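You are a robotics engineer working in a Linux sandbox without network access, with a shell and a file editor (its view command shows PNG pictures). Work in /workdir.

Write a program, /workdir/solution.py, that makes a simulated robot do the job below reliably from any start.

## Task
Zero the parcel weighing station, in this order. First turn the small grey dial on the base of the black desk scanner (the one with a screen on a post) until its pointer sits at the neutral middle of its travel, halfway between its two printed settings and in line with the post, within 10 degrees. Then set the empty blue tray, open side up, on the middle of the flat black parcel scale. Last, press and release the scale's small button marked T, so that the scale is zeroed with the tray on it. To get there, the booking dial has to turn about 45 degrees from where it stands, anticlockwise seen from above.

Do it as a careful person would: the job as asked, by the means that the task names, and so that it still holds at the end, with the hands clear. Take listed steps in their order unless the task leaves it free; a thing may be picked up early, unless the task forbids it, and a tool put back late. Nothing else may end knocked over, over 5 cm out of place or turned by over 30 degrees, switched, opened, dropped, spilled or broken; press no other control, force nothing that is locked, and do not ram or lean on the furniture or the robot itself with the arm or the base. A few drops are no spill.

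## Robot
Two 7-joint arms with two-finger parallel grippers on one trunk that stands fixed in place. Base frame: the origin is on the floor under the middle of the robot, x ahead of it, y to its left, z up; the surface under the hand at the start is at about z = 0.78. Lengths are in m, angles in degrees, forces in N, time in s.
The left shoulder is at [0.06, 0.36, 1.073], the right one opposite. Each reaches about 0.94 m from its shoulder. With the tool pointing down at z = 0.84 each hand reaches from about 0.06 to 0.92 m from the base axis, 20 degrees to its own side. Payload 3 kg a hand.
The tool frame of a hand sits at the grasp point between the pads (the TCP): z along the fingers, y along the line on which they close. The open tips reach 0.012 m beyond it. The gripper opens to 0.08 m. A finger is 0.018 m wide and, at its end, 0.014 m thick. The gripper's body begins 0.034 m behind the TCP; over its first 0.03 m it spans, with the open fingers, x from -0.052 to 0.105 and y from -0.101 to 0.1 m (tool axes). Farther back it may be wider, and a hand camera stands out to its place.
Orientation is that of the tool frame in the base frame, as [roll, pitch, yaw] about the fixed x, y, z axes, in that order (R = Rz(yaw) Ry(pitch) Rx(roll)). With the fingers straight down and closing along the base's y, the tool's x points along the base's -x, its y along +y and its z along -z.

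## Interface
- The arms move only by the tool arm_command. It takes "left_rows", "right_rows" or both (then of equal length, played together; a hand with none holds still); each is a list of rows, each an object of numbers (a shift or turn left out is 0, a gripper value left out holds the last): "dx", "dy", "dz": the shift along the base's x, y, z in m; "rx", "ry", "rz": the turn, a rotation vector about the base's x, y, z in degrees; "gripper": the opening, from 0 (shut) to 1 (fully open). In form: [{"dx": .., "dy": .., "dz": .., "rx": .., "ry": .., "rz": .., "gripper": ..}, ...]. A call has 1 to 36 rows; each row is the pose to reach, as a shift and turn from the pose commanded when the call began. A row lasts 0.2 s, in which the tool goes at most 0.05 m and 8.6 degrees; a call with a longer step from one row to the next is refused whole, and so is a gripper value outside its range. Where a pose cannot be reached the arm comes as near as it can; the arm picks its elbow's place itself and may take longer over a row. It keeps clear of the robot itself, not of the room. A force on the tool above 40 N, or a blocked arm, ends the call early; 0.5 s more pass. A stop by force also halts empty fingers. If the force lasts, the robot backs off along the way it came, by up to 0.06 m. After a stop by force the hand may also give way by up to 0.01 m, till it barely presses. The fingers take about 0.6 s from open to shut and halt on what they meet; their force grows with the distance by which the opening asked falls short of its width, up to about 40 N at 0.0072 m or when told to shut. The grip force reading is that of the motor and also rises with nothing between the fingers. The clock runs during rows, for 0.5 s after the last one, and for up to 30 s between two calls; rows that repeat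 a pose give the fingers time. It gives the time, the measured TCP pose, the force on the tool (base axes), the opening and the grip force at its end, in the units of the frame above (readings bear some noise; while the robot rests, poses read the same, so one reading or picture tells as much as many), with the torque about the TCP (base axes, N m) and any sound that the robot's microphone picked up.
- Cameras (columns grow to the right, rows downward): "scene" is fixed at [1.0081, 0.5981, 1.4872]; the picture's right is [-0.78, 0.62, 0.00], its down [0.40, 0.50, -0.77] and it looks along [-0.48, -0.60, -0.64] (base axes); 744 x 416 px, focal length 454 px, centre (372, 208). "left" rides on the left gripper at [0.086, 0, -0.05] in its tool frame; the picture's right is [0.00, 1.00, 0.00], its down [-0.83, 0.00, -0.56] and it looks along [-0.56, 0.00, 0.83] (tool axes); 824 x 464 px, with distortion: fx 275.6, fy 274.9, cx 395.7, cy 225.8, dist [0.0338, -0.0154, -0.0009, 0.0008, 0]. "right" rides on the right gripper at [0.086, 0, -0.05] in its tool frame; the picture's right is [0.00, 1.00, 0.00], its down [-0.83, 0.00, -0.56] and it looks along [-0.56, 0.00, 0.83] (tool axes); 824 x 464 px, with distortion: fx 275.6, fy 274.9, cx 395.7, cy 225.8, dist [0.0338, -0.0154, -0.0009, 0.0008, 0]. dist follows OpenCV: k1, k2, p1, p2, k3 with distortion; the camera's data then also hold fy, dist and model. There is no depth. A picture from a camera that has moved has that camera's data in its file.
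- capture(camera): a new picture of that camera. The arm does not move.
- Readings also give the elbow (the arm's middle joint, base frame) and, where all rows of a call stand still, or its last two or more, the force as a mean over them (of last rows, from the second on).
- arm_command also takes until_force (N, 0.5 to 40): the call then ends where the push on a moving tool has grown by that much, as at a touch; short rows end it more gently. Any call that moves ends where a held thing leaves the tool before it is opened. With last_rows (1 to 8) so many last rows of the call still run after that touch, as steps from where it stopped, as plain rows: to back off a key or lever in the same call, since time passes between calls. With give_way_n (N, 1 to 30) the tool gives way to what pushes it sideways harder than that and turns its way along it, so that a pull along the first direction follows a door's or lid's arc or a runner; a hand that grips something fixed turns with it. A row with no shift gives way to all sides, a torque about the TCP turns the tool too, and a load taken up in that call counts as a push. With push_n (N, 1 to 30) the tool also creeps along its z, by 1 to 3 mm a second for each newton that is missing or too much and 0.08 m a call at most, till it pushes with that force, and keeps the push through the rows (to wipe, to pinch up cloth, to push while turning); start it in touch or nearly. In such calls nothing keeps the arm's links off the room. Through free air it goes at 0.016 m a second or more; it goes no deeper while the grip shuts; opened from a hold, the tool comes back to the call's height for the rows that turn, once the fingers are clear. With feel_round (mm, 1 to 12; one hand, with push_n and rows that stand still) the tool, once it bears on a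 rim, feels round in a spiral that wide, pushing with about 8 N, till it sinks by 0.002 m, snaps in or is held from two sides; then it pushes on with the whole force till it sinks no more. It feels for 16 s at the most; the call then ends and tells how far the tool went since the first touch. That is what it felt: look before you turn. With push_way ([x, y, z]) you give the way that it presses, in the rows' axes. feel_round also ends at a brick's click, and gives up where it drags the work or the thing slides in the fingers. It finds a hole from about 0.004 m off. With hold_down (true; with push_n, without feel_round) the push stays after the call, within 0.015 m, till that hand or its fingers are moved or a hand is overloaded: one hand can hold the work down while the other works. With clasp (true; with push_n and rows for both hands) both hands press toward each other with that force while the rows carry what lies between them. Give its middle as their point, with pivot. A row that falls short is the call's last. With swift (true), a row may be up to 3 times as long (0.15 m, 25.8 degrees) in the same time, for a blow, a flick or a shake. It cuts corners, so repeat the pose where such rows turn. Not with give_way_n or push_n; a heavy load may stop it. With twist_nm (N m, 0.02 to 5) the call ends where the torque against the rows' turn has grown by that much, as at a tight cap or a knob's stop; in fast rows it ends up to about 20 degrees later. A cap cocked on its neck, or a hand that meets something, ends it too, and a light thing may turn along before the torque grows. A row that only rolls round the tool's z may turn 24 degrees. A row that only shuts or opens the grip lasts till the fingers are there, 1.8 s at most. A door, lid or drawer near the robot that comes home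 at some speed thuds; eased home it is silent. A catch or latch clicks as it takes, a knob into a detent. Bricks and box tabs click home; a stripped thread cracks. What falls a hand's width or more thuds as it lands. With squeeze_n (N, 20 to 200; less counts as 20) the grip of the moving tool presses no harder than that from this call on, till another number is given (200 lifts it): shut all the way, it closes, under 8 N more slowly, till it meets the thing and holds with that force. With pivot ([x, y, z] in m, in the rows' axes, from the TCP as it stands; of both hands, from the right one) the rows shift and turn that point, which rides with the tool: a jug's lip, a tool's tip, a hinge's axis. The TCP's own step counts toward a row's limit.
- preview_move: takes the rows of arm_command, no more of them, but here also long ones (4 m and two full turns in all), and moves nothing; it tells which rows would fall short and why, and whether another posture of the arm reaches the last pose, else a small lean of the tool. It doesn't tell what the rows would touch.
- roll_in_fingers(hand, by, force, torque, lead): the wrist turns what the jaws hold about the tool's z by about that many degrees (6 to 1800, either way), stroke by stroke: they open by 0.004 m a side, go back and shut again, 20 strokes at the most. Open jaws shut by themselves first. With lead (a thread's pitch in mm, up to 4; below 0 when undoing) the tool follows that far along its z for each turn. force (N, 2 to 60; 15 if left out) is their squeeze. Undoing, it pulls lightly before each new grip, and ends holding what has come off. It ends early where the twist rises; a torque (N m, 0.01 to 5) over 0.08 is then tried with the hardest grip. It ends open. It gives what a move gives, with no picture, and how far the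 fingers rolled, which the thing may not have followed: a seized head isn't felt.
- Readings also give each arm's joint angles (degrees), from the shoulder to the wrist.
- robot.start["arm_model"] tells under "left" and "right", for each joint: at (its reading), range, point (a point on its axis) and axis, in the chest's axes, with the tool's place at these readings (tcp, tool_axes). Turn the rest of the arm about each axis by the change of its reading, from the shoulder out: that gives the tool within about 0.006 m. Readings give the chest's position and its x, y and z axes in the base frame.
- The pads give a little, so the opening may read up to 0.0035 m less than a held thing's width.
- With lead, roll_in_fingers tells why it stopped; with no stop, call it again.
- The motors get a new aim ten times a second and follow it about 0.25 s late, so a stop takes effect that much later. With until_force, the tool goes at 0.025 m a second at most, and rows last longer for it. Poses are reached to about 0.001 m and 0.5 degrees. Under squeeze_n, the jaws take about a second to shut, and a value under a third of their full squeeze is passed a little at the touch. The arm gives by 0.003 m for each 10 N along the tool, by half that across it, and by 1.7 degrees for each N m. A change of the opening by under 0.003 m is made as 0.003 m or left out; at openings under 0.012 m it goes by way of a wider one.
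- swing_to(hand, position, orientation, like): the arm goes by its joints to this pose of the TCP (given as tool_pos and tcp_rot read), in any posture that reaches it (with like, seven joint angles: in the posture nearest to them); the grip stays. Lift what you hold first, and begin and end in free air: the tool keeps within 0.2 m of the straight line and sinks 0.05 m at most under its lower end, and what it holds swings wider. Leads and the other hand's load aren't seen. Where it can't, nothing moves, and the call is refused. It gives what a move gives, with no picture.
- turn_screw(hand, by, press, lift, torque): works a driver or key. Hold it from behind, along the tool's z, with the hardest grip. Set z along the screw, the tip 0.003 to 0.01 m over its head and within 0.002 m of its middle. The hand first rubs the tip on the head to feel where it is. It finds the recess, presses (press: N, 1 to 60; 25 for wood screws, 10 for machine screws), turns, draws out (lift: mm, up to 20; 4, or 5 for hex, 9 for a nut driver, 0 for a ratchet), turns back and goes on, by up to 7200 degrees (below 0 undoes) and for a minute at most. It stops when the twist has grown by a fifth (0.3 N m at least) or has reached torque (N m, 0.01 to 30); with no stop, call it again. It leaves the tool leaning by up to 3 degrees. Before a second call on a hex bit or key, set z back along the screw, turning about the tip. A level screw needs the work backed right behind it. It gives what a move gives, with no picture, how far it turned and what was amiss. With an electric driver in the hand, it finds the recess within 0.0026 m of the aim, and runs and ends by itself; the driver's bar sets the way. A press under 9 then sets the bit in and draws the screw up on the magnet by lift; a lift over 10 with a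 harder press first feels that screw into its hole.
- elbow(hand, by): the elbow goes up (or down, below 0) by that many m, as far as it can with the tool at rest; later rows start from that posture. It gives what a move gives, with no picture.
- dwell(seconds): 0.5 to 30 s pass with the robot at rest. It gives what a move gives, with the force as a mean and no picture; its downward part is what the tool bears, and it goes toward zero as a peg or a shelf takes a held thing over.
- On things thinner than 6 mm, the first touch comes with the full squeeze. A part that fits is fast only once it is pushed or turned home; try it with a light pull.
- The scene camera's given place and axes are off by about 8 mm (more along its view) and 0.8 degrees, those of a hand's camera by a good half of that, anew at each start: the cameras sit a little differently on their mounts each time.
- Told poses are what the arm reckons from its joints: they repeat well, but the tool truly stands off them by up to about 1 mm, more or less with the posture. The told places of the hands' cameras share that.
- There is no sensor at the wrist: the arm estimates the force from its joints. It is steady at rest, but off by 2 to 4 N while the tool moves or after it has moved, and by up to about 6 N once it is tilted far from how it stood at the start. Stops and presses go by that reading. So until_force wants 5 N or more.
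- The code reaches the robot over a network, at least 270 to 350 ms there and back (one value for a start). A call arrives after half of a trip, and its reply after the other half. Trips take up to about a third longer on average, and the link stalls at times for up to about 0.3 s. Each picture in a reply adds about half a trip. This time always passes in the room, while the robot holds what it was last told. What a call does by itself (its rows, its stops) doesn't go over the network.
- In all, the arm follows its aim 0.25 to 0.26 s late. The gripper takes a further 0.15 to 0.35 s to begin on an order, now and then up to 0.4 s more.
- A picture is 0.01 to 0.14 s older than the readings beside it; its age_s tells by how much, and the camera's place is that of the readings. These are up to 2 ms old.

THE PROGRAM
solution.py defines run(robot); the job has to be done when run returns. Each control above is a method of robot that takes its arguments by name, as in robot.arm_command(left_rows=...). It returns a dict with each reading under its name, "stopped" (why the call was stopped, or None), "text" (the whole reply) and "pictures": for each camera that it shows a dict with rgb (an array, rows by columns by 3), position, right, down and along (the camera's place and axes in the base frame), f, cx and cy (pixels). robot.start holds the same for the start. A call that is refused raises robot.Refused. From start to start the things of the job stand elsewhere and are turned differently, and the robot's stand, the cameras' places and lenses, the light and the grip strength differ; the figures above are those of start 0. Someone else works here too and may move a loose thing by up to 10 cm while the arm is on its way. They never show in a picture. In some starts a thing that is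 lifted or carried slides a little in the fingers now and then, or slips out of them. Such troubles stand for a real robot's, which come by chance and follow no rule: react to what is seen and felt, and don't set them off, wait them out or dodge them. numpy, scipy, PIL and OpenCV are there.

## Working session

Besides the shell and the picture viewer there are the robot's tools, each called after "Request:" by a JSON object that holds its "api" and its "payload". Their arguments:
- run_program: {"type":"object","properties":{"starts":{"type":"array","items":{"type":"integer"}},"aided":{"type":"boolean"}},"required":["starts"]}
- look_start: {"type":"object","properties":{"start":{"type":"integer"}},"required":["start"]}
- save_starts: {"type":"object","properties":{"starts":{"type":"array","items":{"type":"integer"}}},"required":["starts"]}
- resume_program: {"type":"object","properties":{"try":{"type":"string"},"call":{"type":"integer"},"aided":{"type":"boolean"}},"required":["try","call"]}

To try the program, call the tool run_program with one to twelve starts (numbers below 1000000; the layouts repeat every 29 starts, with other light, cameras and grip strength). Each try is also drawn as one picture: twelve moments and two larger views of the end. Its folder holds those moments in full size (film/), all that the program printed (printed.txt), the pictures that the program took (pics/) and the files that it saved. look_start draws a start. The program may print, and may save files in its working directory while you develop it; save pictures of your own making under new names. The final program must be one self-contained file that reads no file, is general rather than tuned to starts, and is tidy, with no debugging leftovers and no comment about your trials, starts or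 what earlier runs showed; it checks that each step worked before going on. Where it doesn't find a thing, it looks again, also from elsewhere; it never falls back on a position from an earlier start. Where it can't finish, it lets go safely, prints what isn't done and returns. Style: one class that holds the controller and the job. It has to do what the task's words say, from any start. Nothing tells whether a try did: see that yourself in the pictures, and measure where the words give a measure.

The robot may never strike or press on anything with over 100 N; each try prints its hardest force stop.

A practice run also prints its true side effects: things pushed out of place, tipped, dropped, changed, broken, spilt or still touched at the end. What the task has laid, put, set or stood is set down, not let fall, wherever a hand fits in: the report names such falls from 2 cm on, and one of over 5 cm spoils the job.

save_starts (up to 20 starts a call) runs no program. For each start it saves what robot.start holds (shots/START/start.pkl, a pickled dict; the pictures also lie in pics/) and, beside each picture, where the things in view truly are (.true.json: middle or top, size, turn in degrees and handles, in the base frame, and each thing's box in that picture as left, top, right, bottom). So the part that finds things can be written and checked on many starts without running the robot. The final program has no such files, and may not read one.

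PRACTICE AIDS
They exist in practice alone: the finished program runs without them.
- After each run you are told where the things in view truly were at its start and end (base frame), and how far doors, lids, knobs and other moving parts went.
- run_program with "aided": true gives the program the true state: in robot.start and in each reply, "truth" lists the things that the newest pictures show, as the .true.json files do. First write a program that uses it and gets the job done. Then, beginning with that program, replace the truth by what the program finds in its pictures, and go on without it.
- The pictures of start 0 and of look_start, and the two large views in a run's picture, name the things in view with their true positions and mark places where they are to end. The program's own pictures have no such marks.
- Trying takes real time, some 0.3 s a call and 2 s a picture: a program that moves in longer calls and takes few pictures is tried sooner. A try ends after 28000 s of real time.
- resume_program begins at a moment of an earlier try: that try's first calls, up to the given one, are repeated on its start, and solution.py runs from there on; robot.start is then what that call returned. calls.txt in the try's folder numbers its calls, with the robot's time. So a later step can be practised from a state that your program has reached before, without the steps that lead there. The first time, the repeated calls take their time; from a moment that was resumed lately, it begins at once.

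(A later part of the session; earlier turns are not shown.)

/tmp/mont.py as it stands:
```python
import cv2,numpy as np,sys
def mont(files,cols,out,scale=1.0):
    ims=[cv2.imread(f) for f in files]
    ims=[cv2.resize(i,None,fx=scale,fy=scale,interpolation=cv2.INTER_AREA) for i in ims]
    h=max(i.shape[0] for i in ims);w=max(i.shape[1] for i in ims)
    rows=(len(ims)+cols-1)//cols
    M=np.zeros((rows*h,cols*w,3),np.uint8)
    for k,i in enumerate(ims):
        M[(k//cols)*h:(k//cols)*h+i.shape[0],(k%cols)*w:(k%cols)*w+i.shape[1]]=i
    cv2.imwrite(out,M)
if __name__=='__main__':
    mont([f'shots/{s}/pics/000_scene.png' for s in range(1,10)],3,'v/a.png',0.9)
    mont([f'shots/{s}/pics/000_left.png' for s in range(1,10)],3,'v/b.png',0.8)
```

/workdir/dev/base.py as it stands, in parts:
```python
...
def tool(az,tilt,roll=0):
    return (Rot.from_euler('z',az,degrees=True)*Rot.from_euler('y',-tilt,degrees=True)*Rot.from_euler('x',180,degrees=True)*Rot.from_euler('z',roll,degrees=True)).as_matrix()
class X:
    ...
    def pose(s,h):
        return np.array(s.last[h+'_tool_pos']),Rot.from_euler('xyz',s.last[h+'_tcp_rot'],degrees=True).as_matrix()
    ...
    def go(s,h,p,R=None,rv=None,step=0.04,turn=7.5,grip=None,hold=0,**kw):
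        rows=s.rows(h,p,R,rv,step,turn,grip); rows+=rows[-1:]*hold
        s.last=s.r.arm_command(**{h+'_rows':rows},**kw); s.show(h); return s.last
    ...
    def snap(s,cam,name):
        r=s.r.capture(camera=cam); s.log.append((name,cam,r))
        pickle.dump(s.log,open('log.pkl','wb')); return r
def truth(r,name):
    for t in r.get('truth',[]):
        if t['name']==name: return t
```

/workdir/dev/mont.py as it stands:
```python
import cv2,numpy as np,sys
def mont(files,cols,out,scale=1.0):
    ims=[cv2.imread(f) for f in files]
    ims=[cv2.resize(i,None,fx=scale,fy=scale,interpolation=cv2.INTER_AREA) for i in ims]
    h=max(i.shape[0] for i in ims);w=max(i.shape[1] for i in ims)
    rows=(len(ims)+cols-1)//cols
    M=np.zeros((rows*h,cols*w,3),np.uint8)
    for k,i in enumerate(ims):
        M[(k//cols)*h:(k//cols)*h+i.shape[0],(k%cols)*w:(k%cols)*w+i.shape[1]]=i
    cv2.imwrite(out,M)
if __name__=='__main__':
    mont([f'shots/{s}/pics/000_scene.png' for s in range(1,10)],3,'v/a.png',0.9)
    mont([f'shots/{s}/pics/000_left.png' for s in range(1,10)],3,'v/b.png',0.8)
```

```bash
cd /workdir; d=$(ls -d runs/* | tail -1); echo $d; cat $d/printed.txt | cut -c1-260; python3 - <<E
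import sys,glob; sys.path.insert(0,'dev')
from mont import mont
f=sorted(glob.glob('$d/pics/*_left.png'))[1:]
mont(f,3,'v/a.png',0.8)
E
```

```text
runs/005_start1
t 3.5 right [0.3996, -0.66, 1.1697] [-180.0, -0.1, 130.1] F [0.9, 0.5, -1.3] T [-0.06, 0.07, 0.04] w 0.0799 0.1 q [-16.4, -21.0, -21.6, 124.5, -7.8, 75.3, 15.2] stop None pics []
t 6.7 left [0.45, 0.2507, 1.0805] [179.7, 0.0, 90.0] F [-1.7, 0.0, -0.6] T [-0.16, -0.22, -0.04] w 0.0799 0.0 q [16.9, -25.7, -1.1, 143.5, -0.7, 61.8, -73.8] stop None pics []
t 9.4 left [0.3797, -0.1, 1.0792] [-179.8, -19.9, 90.2] F [-1.7, -1.1, -0.4] T [-0.05, -0.17, -0.18] w 0.0799 0.1 q [33.9, 13.9, 27.7, 98.7, -15.4, 87.1, -24.6] stop None pics []
    weighing tray ([0.401, -0.248, 0.795], -100.0, 0, [0.78, 0.81], None)
(np.float64(2.0), array([ 0.3104, -0.232 ]), 80.0, -90)
t 11.8 left [0.3105, -0.232, 1.0006] [179.9, -0.5, 90.0] F [-0.1, 0.1, 0.1] T [-0.03, -0.14, 0.03] w 0.0799 0.1 q [39.8, 23.2, 30.9, 101.3, -13.9, 59.7, -14.2] stop None pics []
t 13.5 left [0.3109, -0.2323, 0.9499] [-179.9, 0.2, 80.0] F [-1.5, 0.4, -0.5] T [0.0, -0.37, 0.0] w 0.048 0.0 q [39.1, 27.1, 31.2, 104.2, -16.9, 53.3, -22.3] stop None pics []
    weighing tray ([0.401, -0.248, 0.795], -100.0, 0, [0.78, 0.81], None)
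t 15.6 left [0.3099, -0.2323, 0.8501] [179.9, -0.5, 79.9] F [-1.2, 0.5, -0.4] T [-0.18, -0.15, 0.07] w 0.048 0.1 q [42.5, 36.7, 26.7, 104.9, -23.2, 44.2, -18.4] stop None pics []
    weighing tray ([0.401, -0.248, 0.795], -100.0, 0, [0.78, 0.81], None)
t 17.1 left [0.3104, -0.2316, 0.8501] [179.9, 0.3, 79.9] F [-0.5, -1.6, -0.5] T [0.07, -0.1, 0.04] w 0.048 0.1 q [42.1, 36.4, 26.9, 105.7, -23.0, 43.1, -18.6] stop None pics []
t 18.8 left [0.3107, -0.2316, 0.8] [-179.9, 0.0, 80.0] F [-1.5, -0.6, -0.7] T [-0.03, -0.38, 0.02] w 0.048 0.1 q [44.0, 42.1, 24.3, 104.3, -25.6, 39.2, -17.0] stop None pics []
t 21.1 left [0.3105, -0.2328, 0.8001] [179.9, 0.1, 80.1] F [-0.6, -1.4, 0.7] T [0.04, -0.39, 0.02] w 0.0024 37.1 q [44.2, 42.1, 24.2, 104.2, -25.8, 39.2, -16.7] stop None pics []
    weighing tray ([0.395, -0.247, 0.795], -100.0, 0, [0.78, 0.81], None)
t 23.7 left [0.3106, -0.2316, 0.83] [-179.8, -0.2, 80.0] F [-1.1, -1.1, -2.7] T [0.03, -0.22, -0.08] w 0.0024 36.8 q [43.0, 38.8, 25.9, 104.9, -24.0, 42.2, -18.0] stop None pics []
    weighing tray ([0.395, -0.246, 0.824], -100.0, 1, [0.808, 0.841], None)
t 26.4 left [0.3096, -0.232, 0.9397] [-179.9, 0.0, 80.0] F [-0.7, -1.8, -2.4] T [0.09, -0.13, -0.13] w 0.0024 37.4 q [39.4, 27.9, 30.8, 104.5, -17.5, 52.4, -21.8] stop None pics []
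    weighing tray ([0.394, -0.246, 0.934], -100.0, 0, [0.918, 0.95], None)
t 28.9 left [0.4584, -0.1, 0.9397] [-179.8, -0.1, 89.7] F [-2.0, -3.1, -2.5] T [0.2, -0.27, -0.05] w 0.0024 36.7 q [24.2, 21.2, 26.4, 112.9, -12.3, 48.8, -33.0] stop None pics []
    weighing tray ([0.544, -0.1, 0.934], -90.0, 1, [0.918, 0.95], None)
t 33.0 left [0.6453, 0.1797, 0.9198] [179.5, 0.2, 90.4] F [-1.1, -1.0, -1.0] T [0.03, -0.07, 0.08] w 0.0024 36.4 q [0.9, 22.2, 17.1, 113.3, -9.0, 45.2, -66.6] stop None pics []
    weighing tray ([0.731, 0.181, 0.915], -90.0, 0, [0.899, 0.93], None)
t 34.9 left [0.6467, 0.1799, 0.8504] [-179.9, 0.1, 89.9] F [-2.4, -1.2, -2.5] T [0.03, -0.2, 0.11] w 0.0024 37.4 q [2.1, 29.9, 15.3, 112.9, -12.0, 38.7, -65.2] stop None pics []
    weighing tray ([0.732, 0.18, 0.845], -90.0, 0, [0.829, 0.86], None)
t 37.6 left [0.6469, 0.1798, 0.8281] [179.8, 0.0, 89.9] F [-1.2, -3.0, 1.0] T [0.16, -0.16, 0.02] w 0.0024 37.4 q [2.8, 32.4, 14.4, 112.9, -13.2, 36.1, -64.3] stop stopped in row 5 (left hand): the force on the tool changed by as much as was asked; the command
    ["stopped in row 5 (left hand): the force on the tool changed by as much as was asked; the commanded pose now lies on the row's line, as far along as the tool got"]
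    weighing tray ([0.732, 0.18, 0.823], -90.0, 0, [0.808, 0.838], None)
t 39.9 left [0.6462, 0.1803, 0.8282] [-179.9, -0.4, 89.9] F [-0.1, -0.6, -0.2] T [0.2, -0.14, 0.05] w 0.0403 0.0 q [3.0, 32.4, 14.3, 112.7, -13.4, 36.6, -64.1] stop None pics []
    weighing tray ([0.732, 0.18, 0.823], -90.0, 0, [0.808, 0.838], None)
t 41.7 left [0.6463, 0.18, 0.8982] [179.7, 0.0, 89.9] F [-0.9, -1.1, -1.0] T [0.09, -0.2, -0.12] w 0.0403 0.2 q [1.1, 24.6, 16.7, 113.3, -10.2, 43.2, -66.3] stop None pics []
    weighing tray ([0.732, 0.18, 0.823], -90.0, 0, [0.808, 0.838], None)
t 43.4 left [0.5857, 0.1292, 0.95] [180.0, 0.3, 90.0] F [-1.9, -0.7, -0.9] T [-0.02, -0.37, 0.04] w 0.0 26.9 q [3.6, 13.8, 20.6, 120.7, -6.3, 46.4, -62.0] stop None pics []
t 46.8 left [0.6052, 0.1486, 0.9798] [-180.0, -25.3, 0.0] F [-0.4, -0.7, -0.7] T [0.04, -0.25, -0.03] w 0.0 26.5 q [-2.3, 6.6, 22.5, 132.9, -33.3, 19.9, -131.0] stop None pics []
t 49.2 left [0.6044, 0.0987, 0.8499] [-179.6, 0.2, 0.0] F [-0.3, 0.0, -0.3] T [-0.21, -0.24, 0.11] w 0.0 26.1 q [-0.4, 30.9, 26.7, 114.6, -21.7, 39.6, -140.0] stop None pics []
t 52.5 left [0.6053, 0.0989, 0.8212] [-180.0, -0.1, 0.0] F [-0.8, 0.5, 2.4] T [-0.09, -0.14, 0.11] w 0.0 26.2 q [0.6, 34.3, 25.1, 114.2, -23.8, 36.4, -138.7] stop stopped in row 10 (left hand): the force on the tool changed by as much as was asked; the command
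    ['heard: click', "stopped in row 10 (left hand): the force on the tool changed by as much as was asked; the commanded pose now lies on the row's line, as far along as the tool got"]
    parcel scale tare button ([0.605, 0.099, 0.807], None, None, None, 0.0016)
t 54.7 left [0.6051, 0.0996, 0.8693] [-180.0, -0.1, 0.0] F [-1.3, -1.3, -1.4] T [0.11, -0.38, -0.02] w 0.0 26.2 q [-1.8, 28.7, 28.2, 115.0, -20.4, 40.9, -141.0] stop None pics []
t 56.5 left [0.6046, 0.1485, 0.9802] [-180.0, -24.9, -0.1] F [-1.3, -2.0, -1.1] T [0.28, -0.31, 0.17] w 0.0 26.7 q [-3.8, 6.6, 24.2, 132.8, -32.6, 20.4, -131.8] stop None pics []
```

View /workdir/v/a.png

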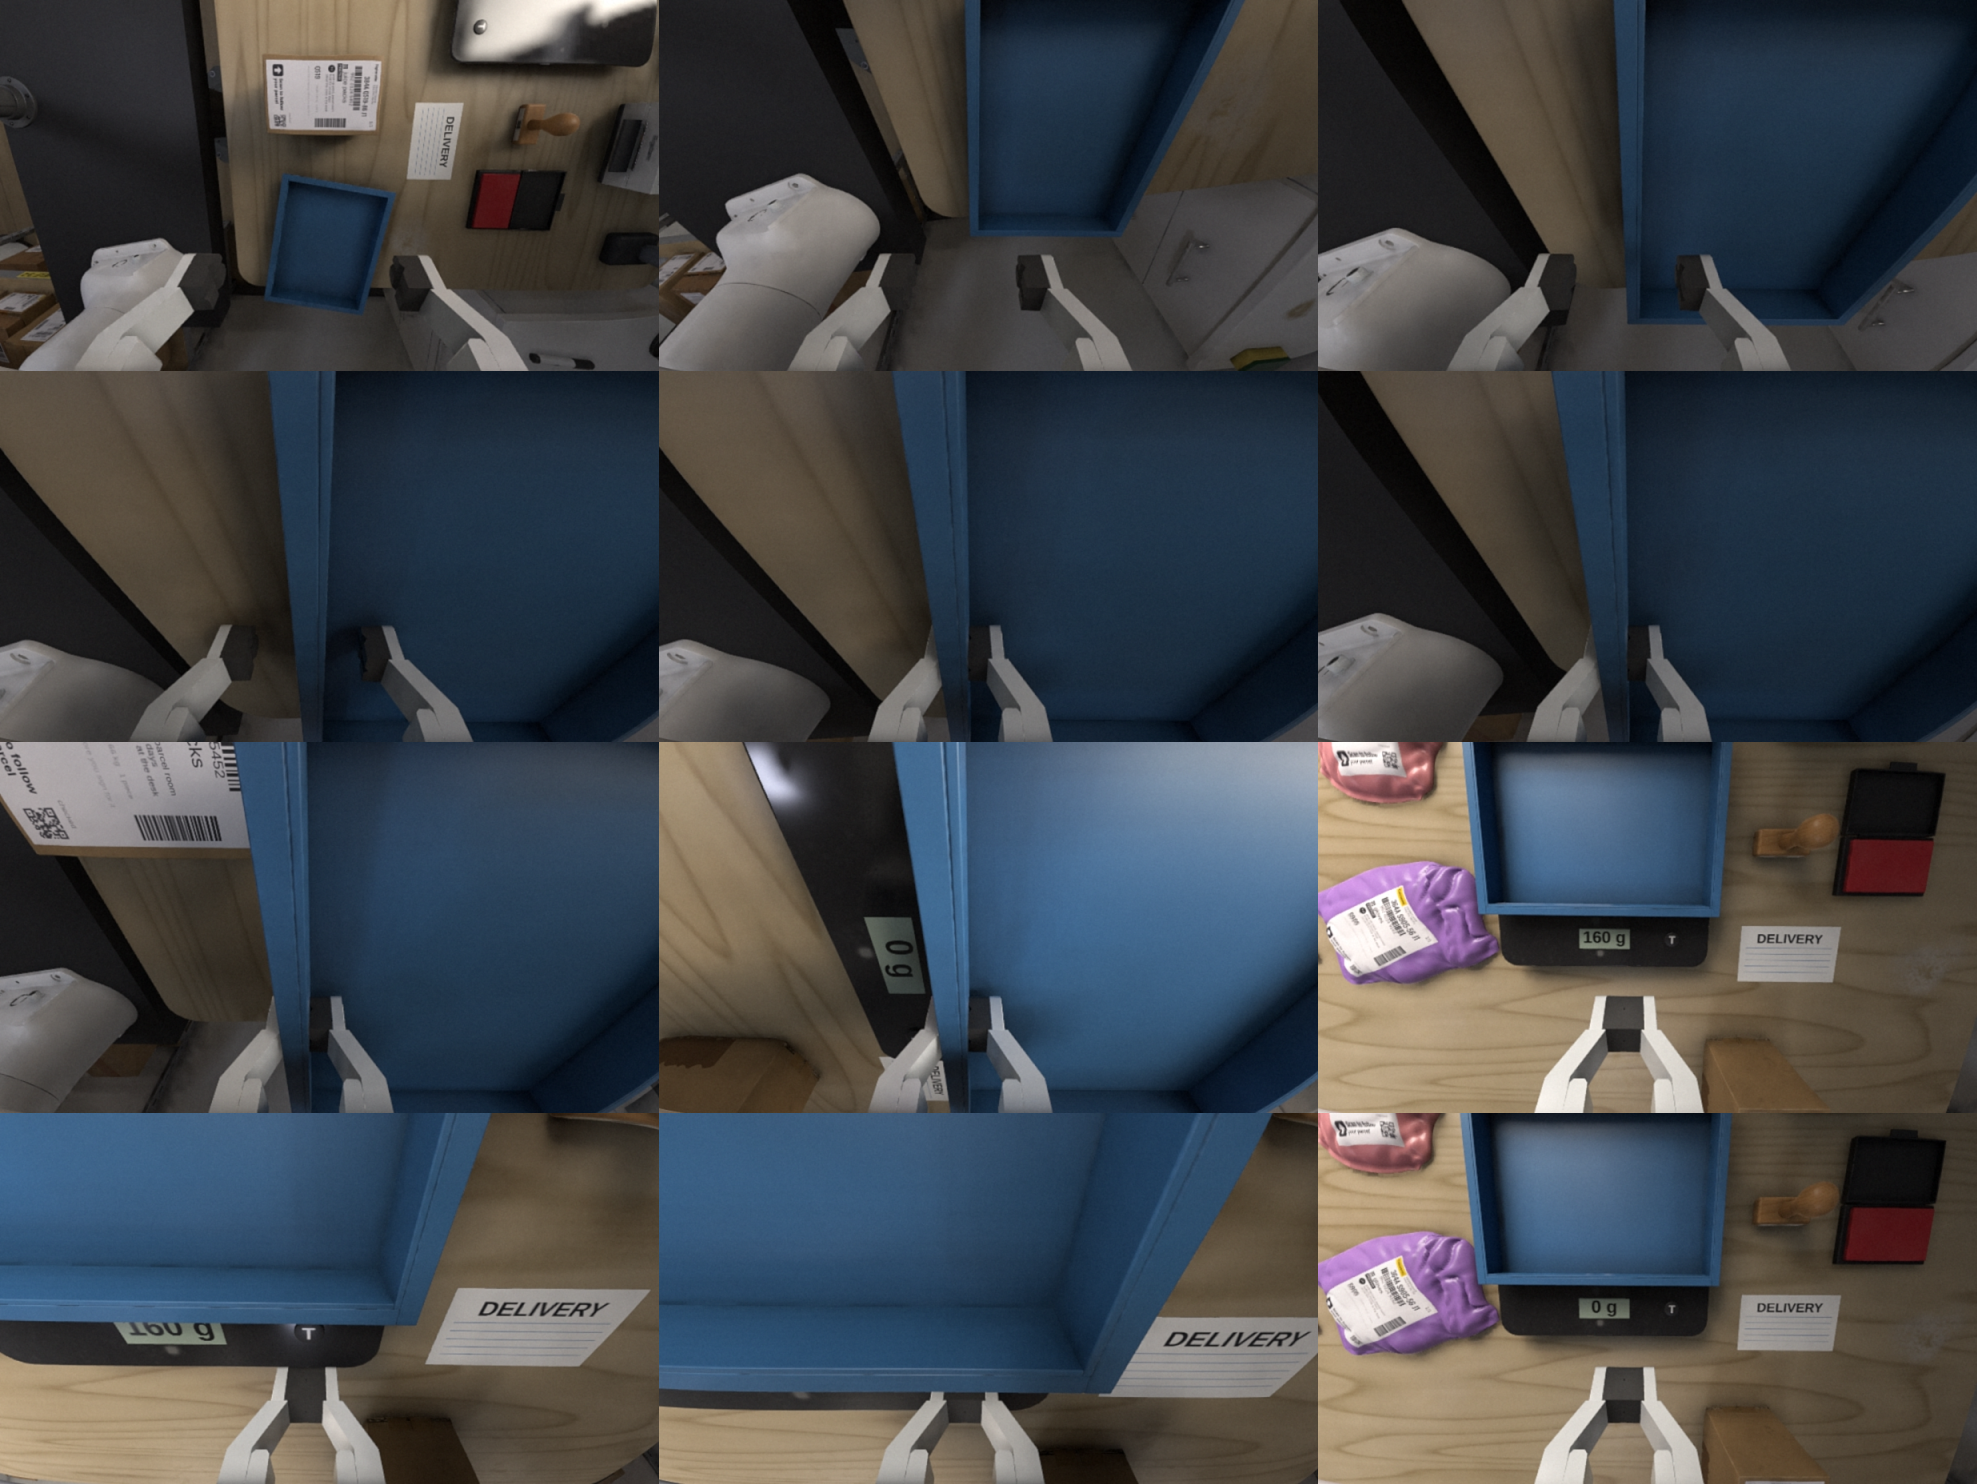

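```bash
cd /workdir; cat dev/base.py > solution.py; cat >> solution.py <<'E'
def wrap(a): return (a+180)%360-180
def run(robot):
    x=X(robot)
    def tr(n='weighing tray'):
        t=truth(x.last,n)
        print('   ',n,t and (t['centre'],t.get('yaw'),t.get('tilt'),t.get('foot_top_z'),t.get('now'))); return t
    pan=np.array(truth(robot.start,'parcel scale pan')['top']); B=np.array(truth(robot.start,'parcel scale tare button')['centre'])
    D=pan+[0.227,0,0.011]; t0=tr()
    x.go('right',[0.40,-0.66,1.17],rv=[0,0,-50])
    x.go('left',[0.52,0.22,1.06],tool(180,-12))
    x.snap('left','survey')
    x.go('left',[0.48,0.33,1.02],tool(180,0))
    x.go('left',[0.48,0.33,1.02],rv=[0,0,-180],turn=15)
    x.go('left',[0.50,0.33,1.0],tool(0,18))
    x.snap('left','pads')
    x.go('left',[B[0]+0.03,D[1]-0.02,0.93],tool(0,22))
    x.snap('left','scale')
    x.go('left',[0.72,D[1],0.92],tool(0,25))
    x.go('left',[D[0]-0.11,D[1],0.90],tool(0,38))
    x.snap('left','far')
    x.go('left',[D[0]-0.035,D[1],0.865],tool(0,45),step=0.02,grip=0.5)
    x.snap('left','near')
    x.go('left',[D[0]-0.017,D[1],0.836],tool(0,45),step=0.006)
    x.go('left',[D[0]-0.017,D[1]-0.005,0.836],tool(0,45),step=0.003)
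    x.go('left',[D[0]-0.024,D[1]-0.014,0.836],tool(0,45),step=0.0015,hold=1); tr('booking dial')
    x.go('left',[D[0]-0.018,D[1],0.836],tool(0,45),step=0.004)
    x.snap('left','pushed')
    x.go('left',[D[0]-0.018,D[1],0.836],tool(0,45),step=0.004,hold=6,grip=0,squeeze_n=20); tr('booking dial')
    x.go('left',[D[0]-0.018,D[1],0.836],tool(0,45),step=0.004,hold=3,grip=0.5,squeeze_n=200)
    x.go('left',[D[0]-0.035,D[1],0.865],tool(0,45),step=0.01)
    x.snap('left','done'); tr('booking dial')
    x.go('left',[0.72,D[1],0.92],tool(0,22),grip=1)
    x.go('left',[0.52,0.2,0.98],tool(40,0))
    x.go('left',[0.52,-0.17,1.07],tool(90,24))
    x.snap('left','s1')
    x.go('left',[0.43,-0.17,1.07],tool(90,24))
    x.snap('left','s2')
    x.go('left',[0.34,-0.17,1.07],tool(90,24))
    x.last['truth']=x.snap('left','s3')['truth']; t=tr()
    C=np.array(t['centre']); P=pan[:2]+[-0.348,-0.18]
    best=None
    for k in (90,-90):
        a=t['yaw']+k; n=np.array([np.cos(np.radians(a)),np.sin(np.radians(a))]); g=C[:2]+n*0.086
        clear=min(np.linalg.norm(np.maximum(abs(g+n*e-P)-[0.07,0.045],0)) for e in (0.03,0.06,0.1))
        for s in (-90,90):
            psi=(a+s+110)%360-110
            if not -75<psi<215: continue
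            cost=(clear<0.04)*1000+(s==90)*100+abs(psi-90)*0.2
            if best is None or cost<best[0]: best=(cost,g,psi,s)
    _,g,psi,s=best; print(best)
    x.go('left',[g[0],g[1],1.0],tool(90,0))
    x.go('left',[g[0],g[1],0.95],rv=[0,0,psi-90],grip=0.6)
    x.last['truth']=x.snap('left','above')['truth']; t=tr()
    def aim(t):
        a=psi-s; a=a+wrap(2*(t['yaw']+90-a))/2; n=np.array([np.cos(np.radians(a)),np.sin(np.radians(a))]); return np.array(t['centre'][:2])+n*0.086,a+s
    g,psi=aim(t)
    x.go('left',[g[0],g[1],0.85],tool(psi,0))
    x.last['truth']=x.snap('left','hover')['truth']; t=tr(); g,psi=aim(t)
    x.go('left',[g[0],g[1],0.85],tool(psi,0))
    x.go('left',[g[0],g[1],0.80],tool(psi,0),step=0.015); tr()
    x.go('left',[g[0],g[1],0.80],tool(psi,0),grip=0,hold=4); tr()
    x.go('left',[g[0],g[1],0.83],tool(psi,0),step=0.01,hold=3); tr()
    x.snap('left','lift')
    x.go('left',[g[0],g[1],0.93],tool(psi,0),step=0.02); tr()
    G=pan[:2]+[0.086*np.sign(s),0]
    mid=np.array([0.53+0.086*np.sign(s),-0.1])
    x.go('left',[mid[0],mid[1],0.93],rv=[0,0,90-psi],step=0.025); tr()
    x.go('left',[G[0],G[1],0.92],tool(90,0),step=0.025); tr()
    x.go('left',[G[0],G[1],0.85],tool(90,0),step=0.015); tr()
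    x.snap('left','over')
    if x.last['left_gripper_width']<0.001:
        x.go('left',[0.55,0.05,1.0],tool(90,20)); x.snap('left','lost'); x.snap('scene','lost'); return
    x.go('left',[G[0],G[1],0.826],tool(90,0),step=0.005,until_force=6); tr()
    p,R=x.pose('left')
    x.go('left',p,R,grip=0.5,hold=3); tr()
    x.go('left',p+[0,0,0.07],R,step=0.015); tr()
    x.go('left',[B[0],B[1]+0.05,0.95],tool(45,0),grip=0)
    x.go('left',[B[0]+0.03,B[1]+0.06,0.95],tool(0,22),grip=0)
    x.snap('left','placed')
    x.go('left',[B[0],B[1],0.85],tool(0,0))
    x.go('left',[B[0],B[1],0.815],tool(0,0),step=0.004,until_force=7,hold=2); tr('parcel scale tare button')
    x.go('left',[B[0],B[1],0.87],tool(0,0),step=0.015)
    x.go('left',[B[0]+0.03,B[1]+0.06,0.95],tool(0,22))
    x.snap('left','end')
E
```

```text
(no output)
```

Request:
{"api": "run_program", "payload": {"starts": [2,3,4,5,6,7,8,9,10,11,12,13], "aided": true}}

```text
start 2: the program ran to its end; ended at 93 s after 57 calls; force stops 0; side effects: none; picture: runs/006_start2/film.png
truly, at the start (base frame, m): booking dial middle [0.965, 0.23, 0.819], turned to 45.0 degrees (shut -45.0, open 45.0); weighing tray middle [0.365, -0.17, 0.795], turned -175.0 degrees; parcel scale pan top [0.738, 0.23, 0.808], turned -90.0 degrees; parcel scale tare button middle [0.605, 0.149, 0.809], slid to -0.0 (shut 0.0, open 0.002); ink pad middle [0.693, -0.11, 0.787], turned -90.0 degrees; rubber stamp middle [0.72, 0.02, 0.819], turned -90.0 degrees; ink pad lid middle [0.766, -0.11, 0.784], turned to 178.0 degrees (shut 0.0, open 178.0); delivery card middle [0.58, -0.01, 0.78], turned -90.0 degrees; print key middle [0.898, -0.05, 0.858], slid to -0.0 (shut 0.0, open 0.003); printer power switch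 middle [0.897, 0.03, 0.859], turned to -12.0 degrees (shut -12.0, open 12.0); stained parcel middle [0.39, 0.05, 0.832], turned -90.0 degrees; printer lid latch middle [0.933, -0.055, 0.864], slid to -0.0 (shut 0.0, open 0.006); scanner trigger middle [0.959, -0.2, 0.885], slid to -0.0 (shut 0.0, open 0.004); hand scanner middle [0.961, -0.2, 0.866], turned -90.0 degrees; mailing bag middle [0.615, 0.491, 0.793], turned -164.0 degrees; label printer middle [0.946, -0.01, 0.82], turned -90.0 degrees
truly, at the end (base frame, m): booking dial middle [0.965, 0.23, 0.819], turned to 2.3 degrees (shut -45.0, open 45.0); weighing tray middle [0.735, 0.231, 0.823], turned 90.0 degrees; parcel scale pan top [0.738, 0.23, 0.808], turned -90.0 degrees; parcel scale tare button middle [0.605, 0.149, 0.809], slid to -0.0 (shut 0.0, open 0.002); parcel scale middle [0.72, 0.23, 0.794], turned -90.0 degrees; rubber stamp middle [0.72, 0.02, 0.819], turned -90.0 degrees; delivery card middle [0.58, -0.01, 0.78], turned -90.0 degrees; stained parcel middle [0.39, 0.05, 0.832], turned -90.0 degrees; mailing bag middle [0.615, 0.491, 0.793], turned -164.0 degrees; printer power switch middle [0.897, 0.03, 0.859], turned to -12.0 degrees (shut -12.0, open 12.0); desk scanner middle [0.889, 0.23, 1.032], turned -90.0 degrees; ink pad middle [0.693, -0.11, 0.787], turned -90.0 degrees; clear key middle [0.975, 0.135, 0.813], slid to -0.0 (shut 0.0, open 0.003); print key middle [0.898, -0.05, 0.858], slid to -0.0 (shut 0.0, open 0.003); ink pad lid middle [0.766, -0.11, 0.784], turned to 178.0 degrees (shut 0.0, open 178.0); label printer middle [0.946, -0.01, 0.82], turned -90.0 degrees
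truly, parts that move: booking dial turns from -45 (shut) to 45 (open) degrees: 45 at the start, 2.3 to 45 on the way, 2.3 at the end; parcel scale tare button slides from 0 (shut) to 2 (open) mm: -0 at the start, -0 to 1.6 on the way, -0 at the end; ink pad lid turns from 0 (shut) to 178 (open) degrees: 178 at the start, 178 to 178 on the way, 178 at the end; print key slides from 0 (shut) to 3 (open) mm: -0 at the start, -0 to -0 on the way, -0 at the end; printer power switch turns from -12 (shut) to 12 (open) degrees: -12 at the start, -12 to -12 on the way, -12 at the end; printer lid latch slides from 0 (shut) to 6 (open) mm: -0 at the start, -0 to -0 on the way, -0 at the end; scanner trigger slides from 0 (shut) to 4 (open) mm: -0 at the start, -0 to -0 on the way, -0 at the end; clear key slides from 0 (shut) to 3 (open) mm: -0 at the start, -0 to -0 on the way, -0 at the end
.0, 0.0, 89.8] F [-0.8, 0.1, 0.8] T [-0.16, -0.13, 0.11] w 0.0029 45.0 q [22.8, 30.6, -10.4, 115.3, 9.1, 33.8, -83.8] stop stopped in row 5 (left hand): the force on the tool changed by as much as was asked; the commanded pose now lies on the row's line, as far along as the tool got pics []
    ["stopped in row 5 (left hand): the force on the tool changed by as much as was asked; the commanded pose now lies on the row's line, as far along as the tool got"]
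    weighing tray ([0.739, 0.23, 0.823], 90.0, 0, [0.808, 0.838], None)
t 77.8 left [0.6522, 0.2305, 0.8292] [179.9, -0.3, 89.8] F [0.5, 0.3, 0.3] T [-0.2, 0.16, 0.02] w 0.0398 0.1 q [22.9, 30.8, -10.6, 114.7, 8.8, 35.2, -83.6] stop None pics []
    weighing tray ([0.735, 0.231, 0.823], 90.0, 0, [0.808, 0.838], None)
t 79.6 left [0.653, 0.2301, 0.9003] [178.7, 0.1, 89.8] F [-0.2, 0.5, -0.7] T [-0.31, -0.12, 0.13] w 0.0398 0.1 q [23.5, 22.6, -11.4, 115.7, 6.3, 41.1, -82.0] stop None pics []
    weighing tray ([0.735, 0.231, 0.823], 90.0, 0, [0.808, 0.838], None)
t 81.7 left [0.6045, 0.1988, 0.9492] [-179.7, -0.1, 44.9] F [0.0, -0.2, 0.8] T [-0.01, 0.05, 0.0] w 0.0 34.4 q [20.4, 12.2, -3.9, 121.9, 0.8, 46.1, -119.1] stop None pics []
t 83.8 left [0.6351, 0.2087, 0.95] [179.8, -21.7, 0.4] F [-1.8, 0.9, -0.9] T [-0.41, -0.2, 0.15] w 0.0 35.0 q [16.9, 10.9, -2.7, 131.5, -16.1, 17.1, -150.8] stop None pics []
t 86.0 left [0.6045, 0.149, 0.8503] [179.9, -0.1, -0.3] F [-0.5, 0.2, 0.5] T [0.04, -0.07, 0.05] w 0.0 34.4 q [17.5, 25.0, 3.7, 120.1, -2.7, 34.8, -157.3] stop None pics []
t 88.8 left [0.606, 0.1487, 0.8212] [-180.0, 0.0, 0.2] F [-0.5, -0.5, 2.8] T [-0.09, 0.04, 0.03] w 0.0 34.5 q [17.3, 28.8, 3.7, 119.3, -3.4, 31.9, -156.3] stop stopped in row 10 (left hand): the force on the tool changed by as much as was asked; the commanded pose now lies on the row's line, as far along as the tool got pics []
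    ['heard: click', "stopped in row 10 (left hand): the force on the tool changed by as much as was asked; the commanded pose now lies on the row's line, as far along as the tool got"]
    parcel scale tare button ([0.605, 0.149, 0.807], None, None, None, 0.0016)
t 90.5 left [0.6046, 0.1491, 0.8693] [-180.0, -0.1, 0.2] F [-1.0, -0.8, -0.8] T [-0.07, 0.05, 0.05] w 0.0 34.9 q [16.5, 22.8, 4.7, 120.1, -3.1, 37.1, -156.6] stop None pics []
t 91.9 left [0.6353, 0.2079, 0.9503] [-180.0, -22.1, -0.2] F [-0.3, 0.1, 0.4] T [-0.1, -0.01, 0.31] w 0.0 34.6 q [16.5, 10.9, -2.4, 131.6, -16.8, 16.7, -150.7] stop None pics []

start 3: the program ran to its end; ended at 90 s after 57 calls; force stops 0; side effects: none; picture: runs/006_start3/film.png
truly, at the start (base frame, m): booking dial middle [0.915, 0.23, 0.819], turned to 45.0 degrees (shut -45.0, open 45.0); weighing tray middle [0.316, -0.133, 0.795], turned 164.0 degrees; parcel scale pan top [0.688, 0.23, 0.808], turned -90.0 degrees; parcel scale tare button middle [0.555, 0.149, 0.809], slid to -0.0 (shut 0.0, open 0.002); delivery card middle [0.53, -0.01, 0.78], turned -90.0 degrees; rubber stamp middle [0.67, 0.02, 0.819], turned -90.0 degrees; ink pad middle [0.644, -0.11, 0.787], turned -90.0 degrees; stained parcel middle [0.34, 0.05, 0.832], turned -90.0 degrees; mailing bag middle [0.565, 0.491, 0.793], turned -164.0 degrees; ink pad lid middle [0.716, -0.11, 0.784], turned to 178.0 degrees (shut 0.0, open 178.0); print key middle [0.848, -0.05, 0.858], slid to -0.0 (shut 0.0, open 0.003); printer power switch middle [0.847, 0.03, 0.859], turned to -12.0 degrees (shut -12.0, open 12.0); parcel scale middle [0.67, 0.23, 0.794], turned -90.0 degrees; printer lid latch middle [0.883, -0.055, 0.864],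 slid to -0.0 (shut 0.0, open 0.006)
truly, at the end (base frame, m): booking dial middle [0.915, 0.23, 0.819], turned to -1.7 degrees (shut -45.0, open 45.0); weighing tray middle [0.687, 0.229, 0.823], turned 90.0 degrees; parcel scale pan top [0.688, 0.23, 0.808], turned -90.0 degrees; parcel scale tare button middle [0.555, 0.149, 0.809], slid to -0.0 (shut 0.0, open 0.002); parcel scale middle [0.67, 0.23, 0.794], turned -90.0 degrees; rubber stamp middle [0.67, 0.02, 0.819], turned -90.0 degrees; delivery card middle [0.53, -0.01, 0.78], turned -90.0 degrees; stained parcel middle [0.34, 0.05, 0.832], turned -90.0 degrees; mailing bag middle [0.565, 0.491, 0.793], turned -164.0 degrees; printer power switch middle [0.847, 0.03, 0.859], turned to -12.0 degrees (shut -12.0, open 12.0); desk scanner middle [0.839, 0.23, 1.032], turned -90.0 degrees; ink pad middle [0.644, -0.11, 0.787], turned -90.0 degrees; clear key middle [0.925, 0.135, 0.813], slid to -0.0 (shut 0.0, open 0.003); ink pad lid middle [0.716, -0.11, 0.784], turned to 178.0 degrees (shut 0.0, open 178.0); label printer middle [0.896, -0.01, 0.82], turned -90.0 degrees; mailing bag middle [0.829, 0.483, 0.796], turned -104.0 degrees
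truly, parts that move: booking dial turns from -45 (shut) to 45 (open) degrees: 45 at the start, -1.7 to 45 on the way, -1.7 at the end; parcel scale tare button slides from 0 (shut) to 2 (open) mm: -0 at the start, -0 to 1.5 on the way, -0 at the end; ink pad lid turns from 0 (shut) to 178 (open) degrees: 178 at the start, 178 to 178 on the way, 178 at the end; print key slides from 0 (shut) to 3 (open) mm: -0 at the start, -0 to -0 on the way, -0 at the end; printer power switch turns from -12 (shut) to 12 (open) degrees: -12 at the start, -12 to -12 on the way, -12 at the end; printer lid latch slides from 0 (shut) to 6 (open) mm: -0 at the start, -0 to -0 on the way, -0 at the end; clear key slides from 0 (shut) to 3 (open) mm: -0 at the start, -0 to -0 on the way, -0 at the end; scanner power switch turns from -12 (shut) to 12 (open) degrees: -12 at the start, -12 to -12 on the way, -12 at the end
 0.23, 0.914], 90.0, 0, [0.899, 0.929], None)
t 70.5 left [0.6022, 0.2297, 0.8503] [179.9, 0.0, 90.0] F [-0.3, 1.6, -1.3] T [-0.21, 0.29, 0.04] w 0.0024 40.0 q [14.3, 21.6, -0.8, 125.8, 0.4, 32.5, -76.8] stop None pics []
    weighing tray ([0.688, 0.229, 0.845], 90.0, 0, [0.83, 0.86], None)
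t 72.7 left [0.6022, 0.2298, 0.8278] [179.8, 0.0, 90.0] F [-0.1, 0.4, 2.9] T [-0.14, 0.2, 0.24] w 0.0024 39.0 q [14.2, 24.5, -0.6, 125.6, 0.4, 29.7, -76.8] stop None pics []
    weighing tray ([0.688, 0.229, 0.823], 90.0, 0, [0.808, 0.838], None)
t 75.1 left [0.6019, 0.2298, 0.8279] [179.9, 0.0, 90.0] F [0.0, 1.3, 0.2] T [-0.18, -0.03, 0.07] w 0.0405 0.0 q [14.1, 24.5, -0.6, 125.6, 0.4, 29.8, -76.8] stop None pics []
    weighing tray ([0.687, 0.229, 0.823], 90.0, 0, [0.808, 0.838], None)
t 76.9 left [0.6018, 0.2294, 0.8958] [179.9, 0.0, 90.0] F [-0.8, 1.8, -0.2] T [-0.14, -0.06, -0.19] w 0.0405 0.0 q [13.8, 16.1, -0.3, 125.8, 0.1, 38.0, -76.5] stop None pics []
    weighing tray ([0.687, 0.229, 0.823], 90.0, 0, [0.808, 0.838], None)
t 79.2 left [0.5553, 0.1995, 0.9502] [-179.8, 0.2, 44.5] F [0.4, 1.2, -0.8] T [-0.07, 0.19, 0.03] w 0.0 28.3 q [11.5, 5.1, 6.5, 131.6, -0.7, 43.6, -117.0] stop None pics []
t 81.5 left [0.585, 0.2087, 0.9503] [179.8, -22.1, 0.1] F [0.1, 0.4, 2.1] T [-0.19, -0.05, -0.04] w 0.0 28.7 q [9.5, 4.2, 5.2, 140.8, -22.8, 14.6, -144.3] stop None pics []
t 83.5 left [0.5548, 0.149, 0.8504] [180.0, -0.2, 0.4] F [0.3, 1.7, -0.2] T [-0.14, 0.14, -0.02] w 0.0 28.3 q [9.9, 19.7, 12.6, 129.9, -8.3, 31.0, -150.7] stop None pics []
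t 86.2 left [0.5551, 0.1494, 0.8212] [-180.0, 0.0, 0.0] F [0.0, 1.7, 3.6] T [-0.32, -0.03, 0.11] w 0.0 28.5 q [10.4, 23.7, 11.8, 129.2, -10.2, 27.9, -149.8] stop stopped in row 9 (left hand): the force on the tool changed by as much as was asked; the commanded pose now lies on the row's line, as far along as the tool got pics []
    ['heard: click', "stopped in row 9 (left hand): the force on the tool changed by as much as was asked; the commanded pose now lies on the row's line, as far along as the tool got"]
    parcel scale tare button ([0.555, 0.149, 0.808], None, None, None, 0.0015)
t 87.8 left [0.5554, 0.1492, 0.8696] [-180.0, 0.0, 0.0] F [0.2, 0.5, -0.2] T [-0.09, 0.16, -0.18] w 0.0 28.7 q [8.6, 17.3, 14.1, 129.7, -7.5, 33.7, -151.7] stop None pics []
t 89.2 left [0.5848, 0.2082, 0.9495] [-179.9, -21.8, -0.5] F [0.0, -0.9, 2.0] T [-0.12, 0.02, 0.01] w 0.0 28.1 q [7.3, 4.4, 7.5, 140.6, -23.1, 15.1, -144.6] stop None pics []

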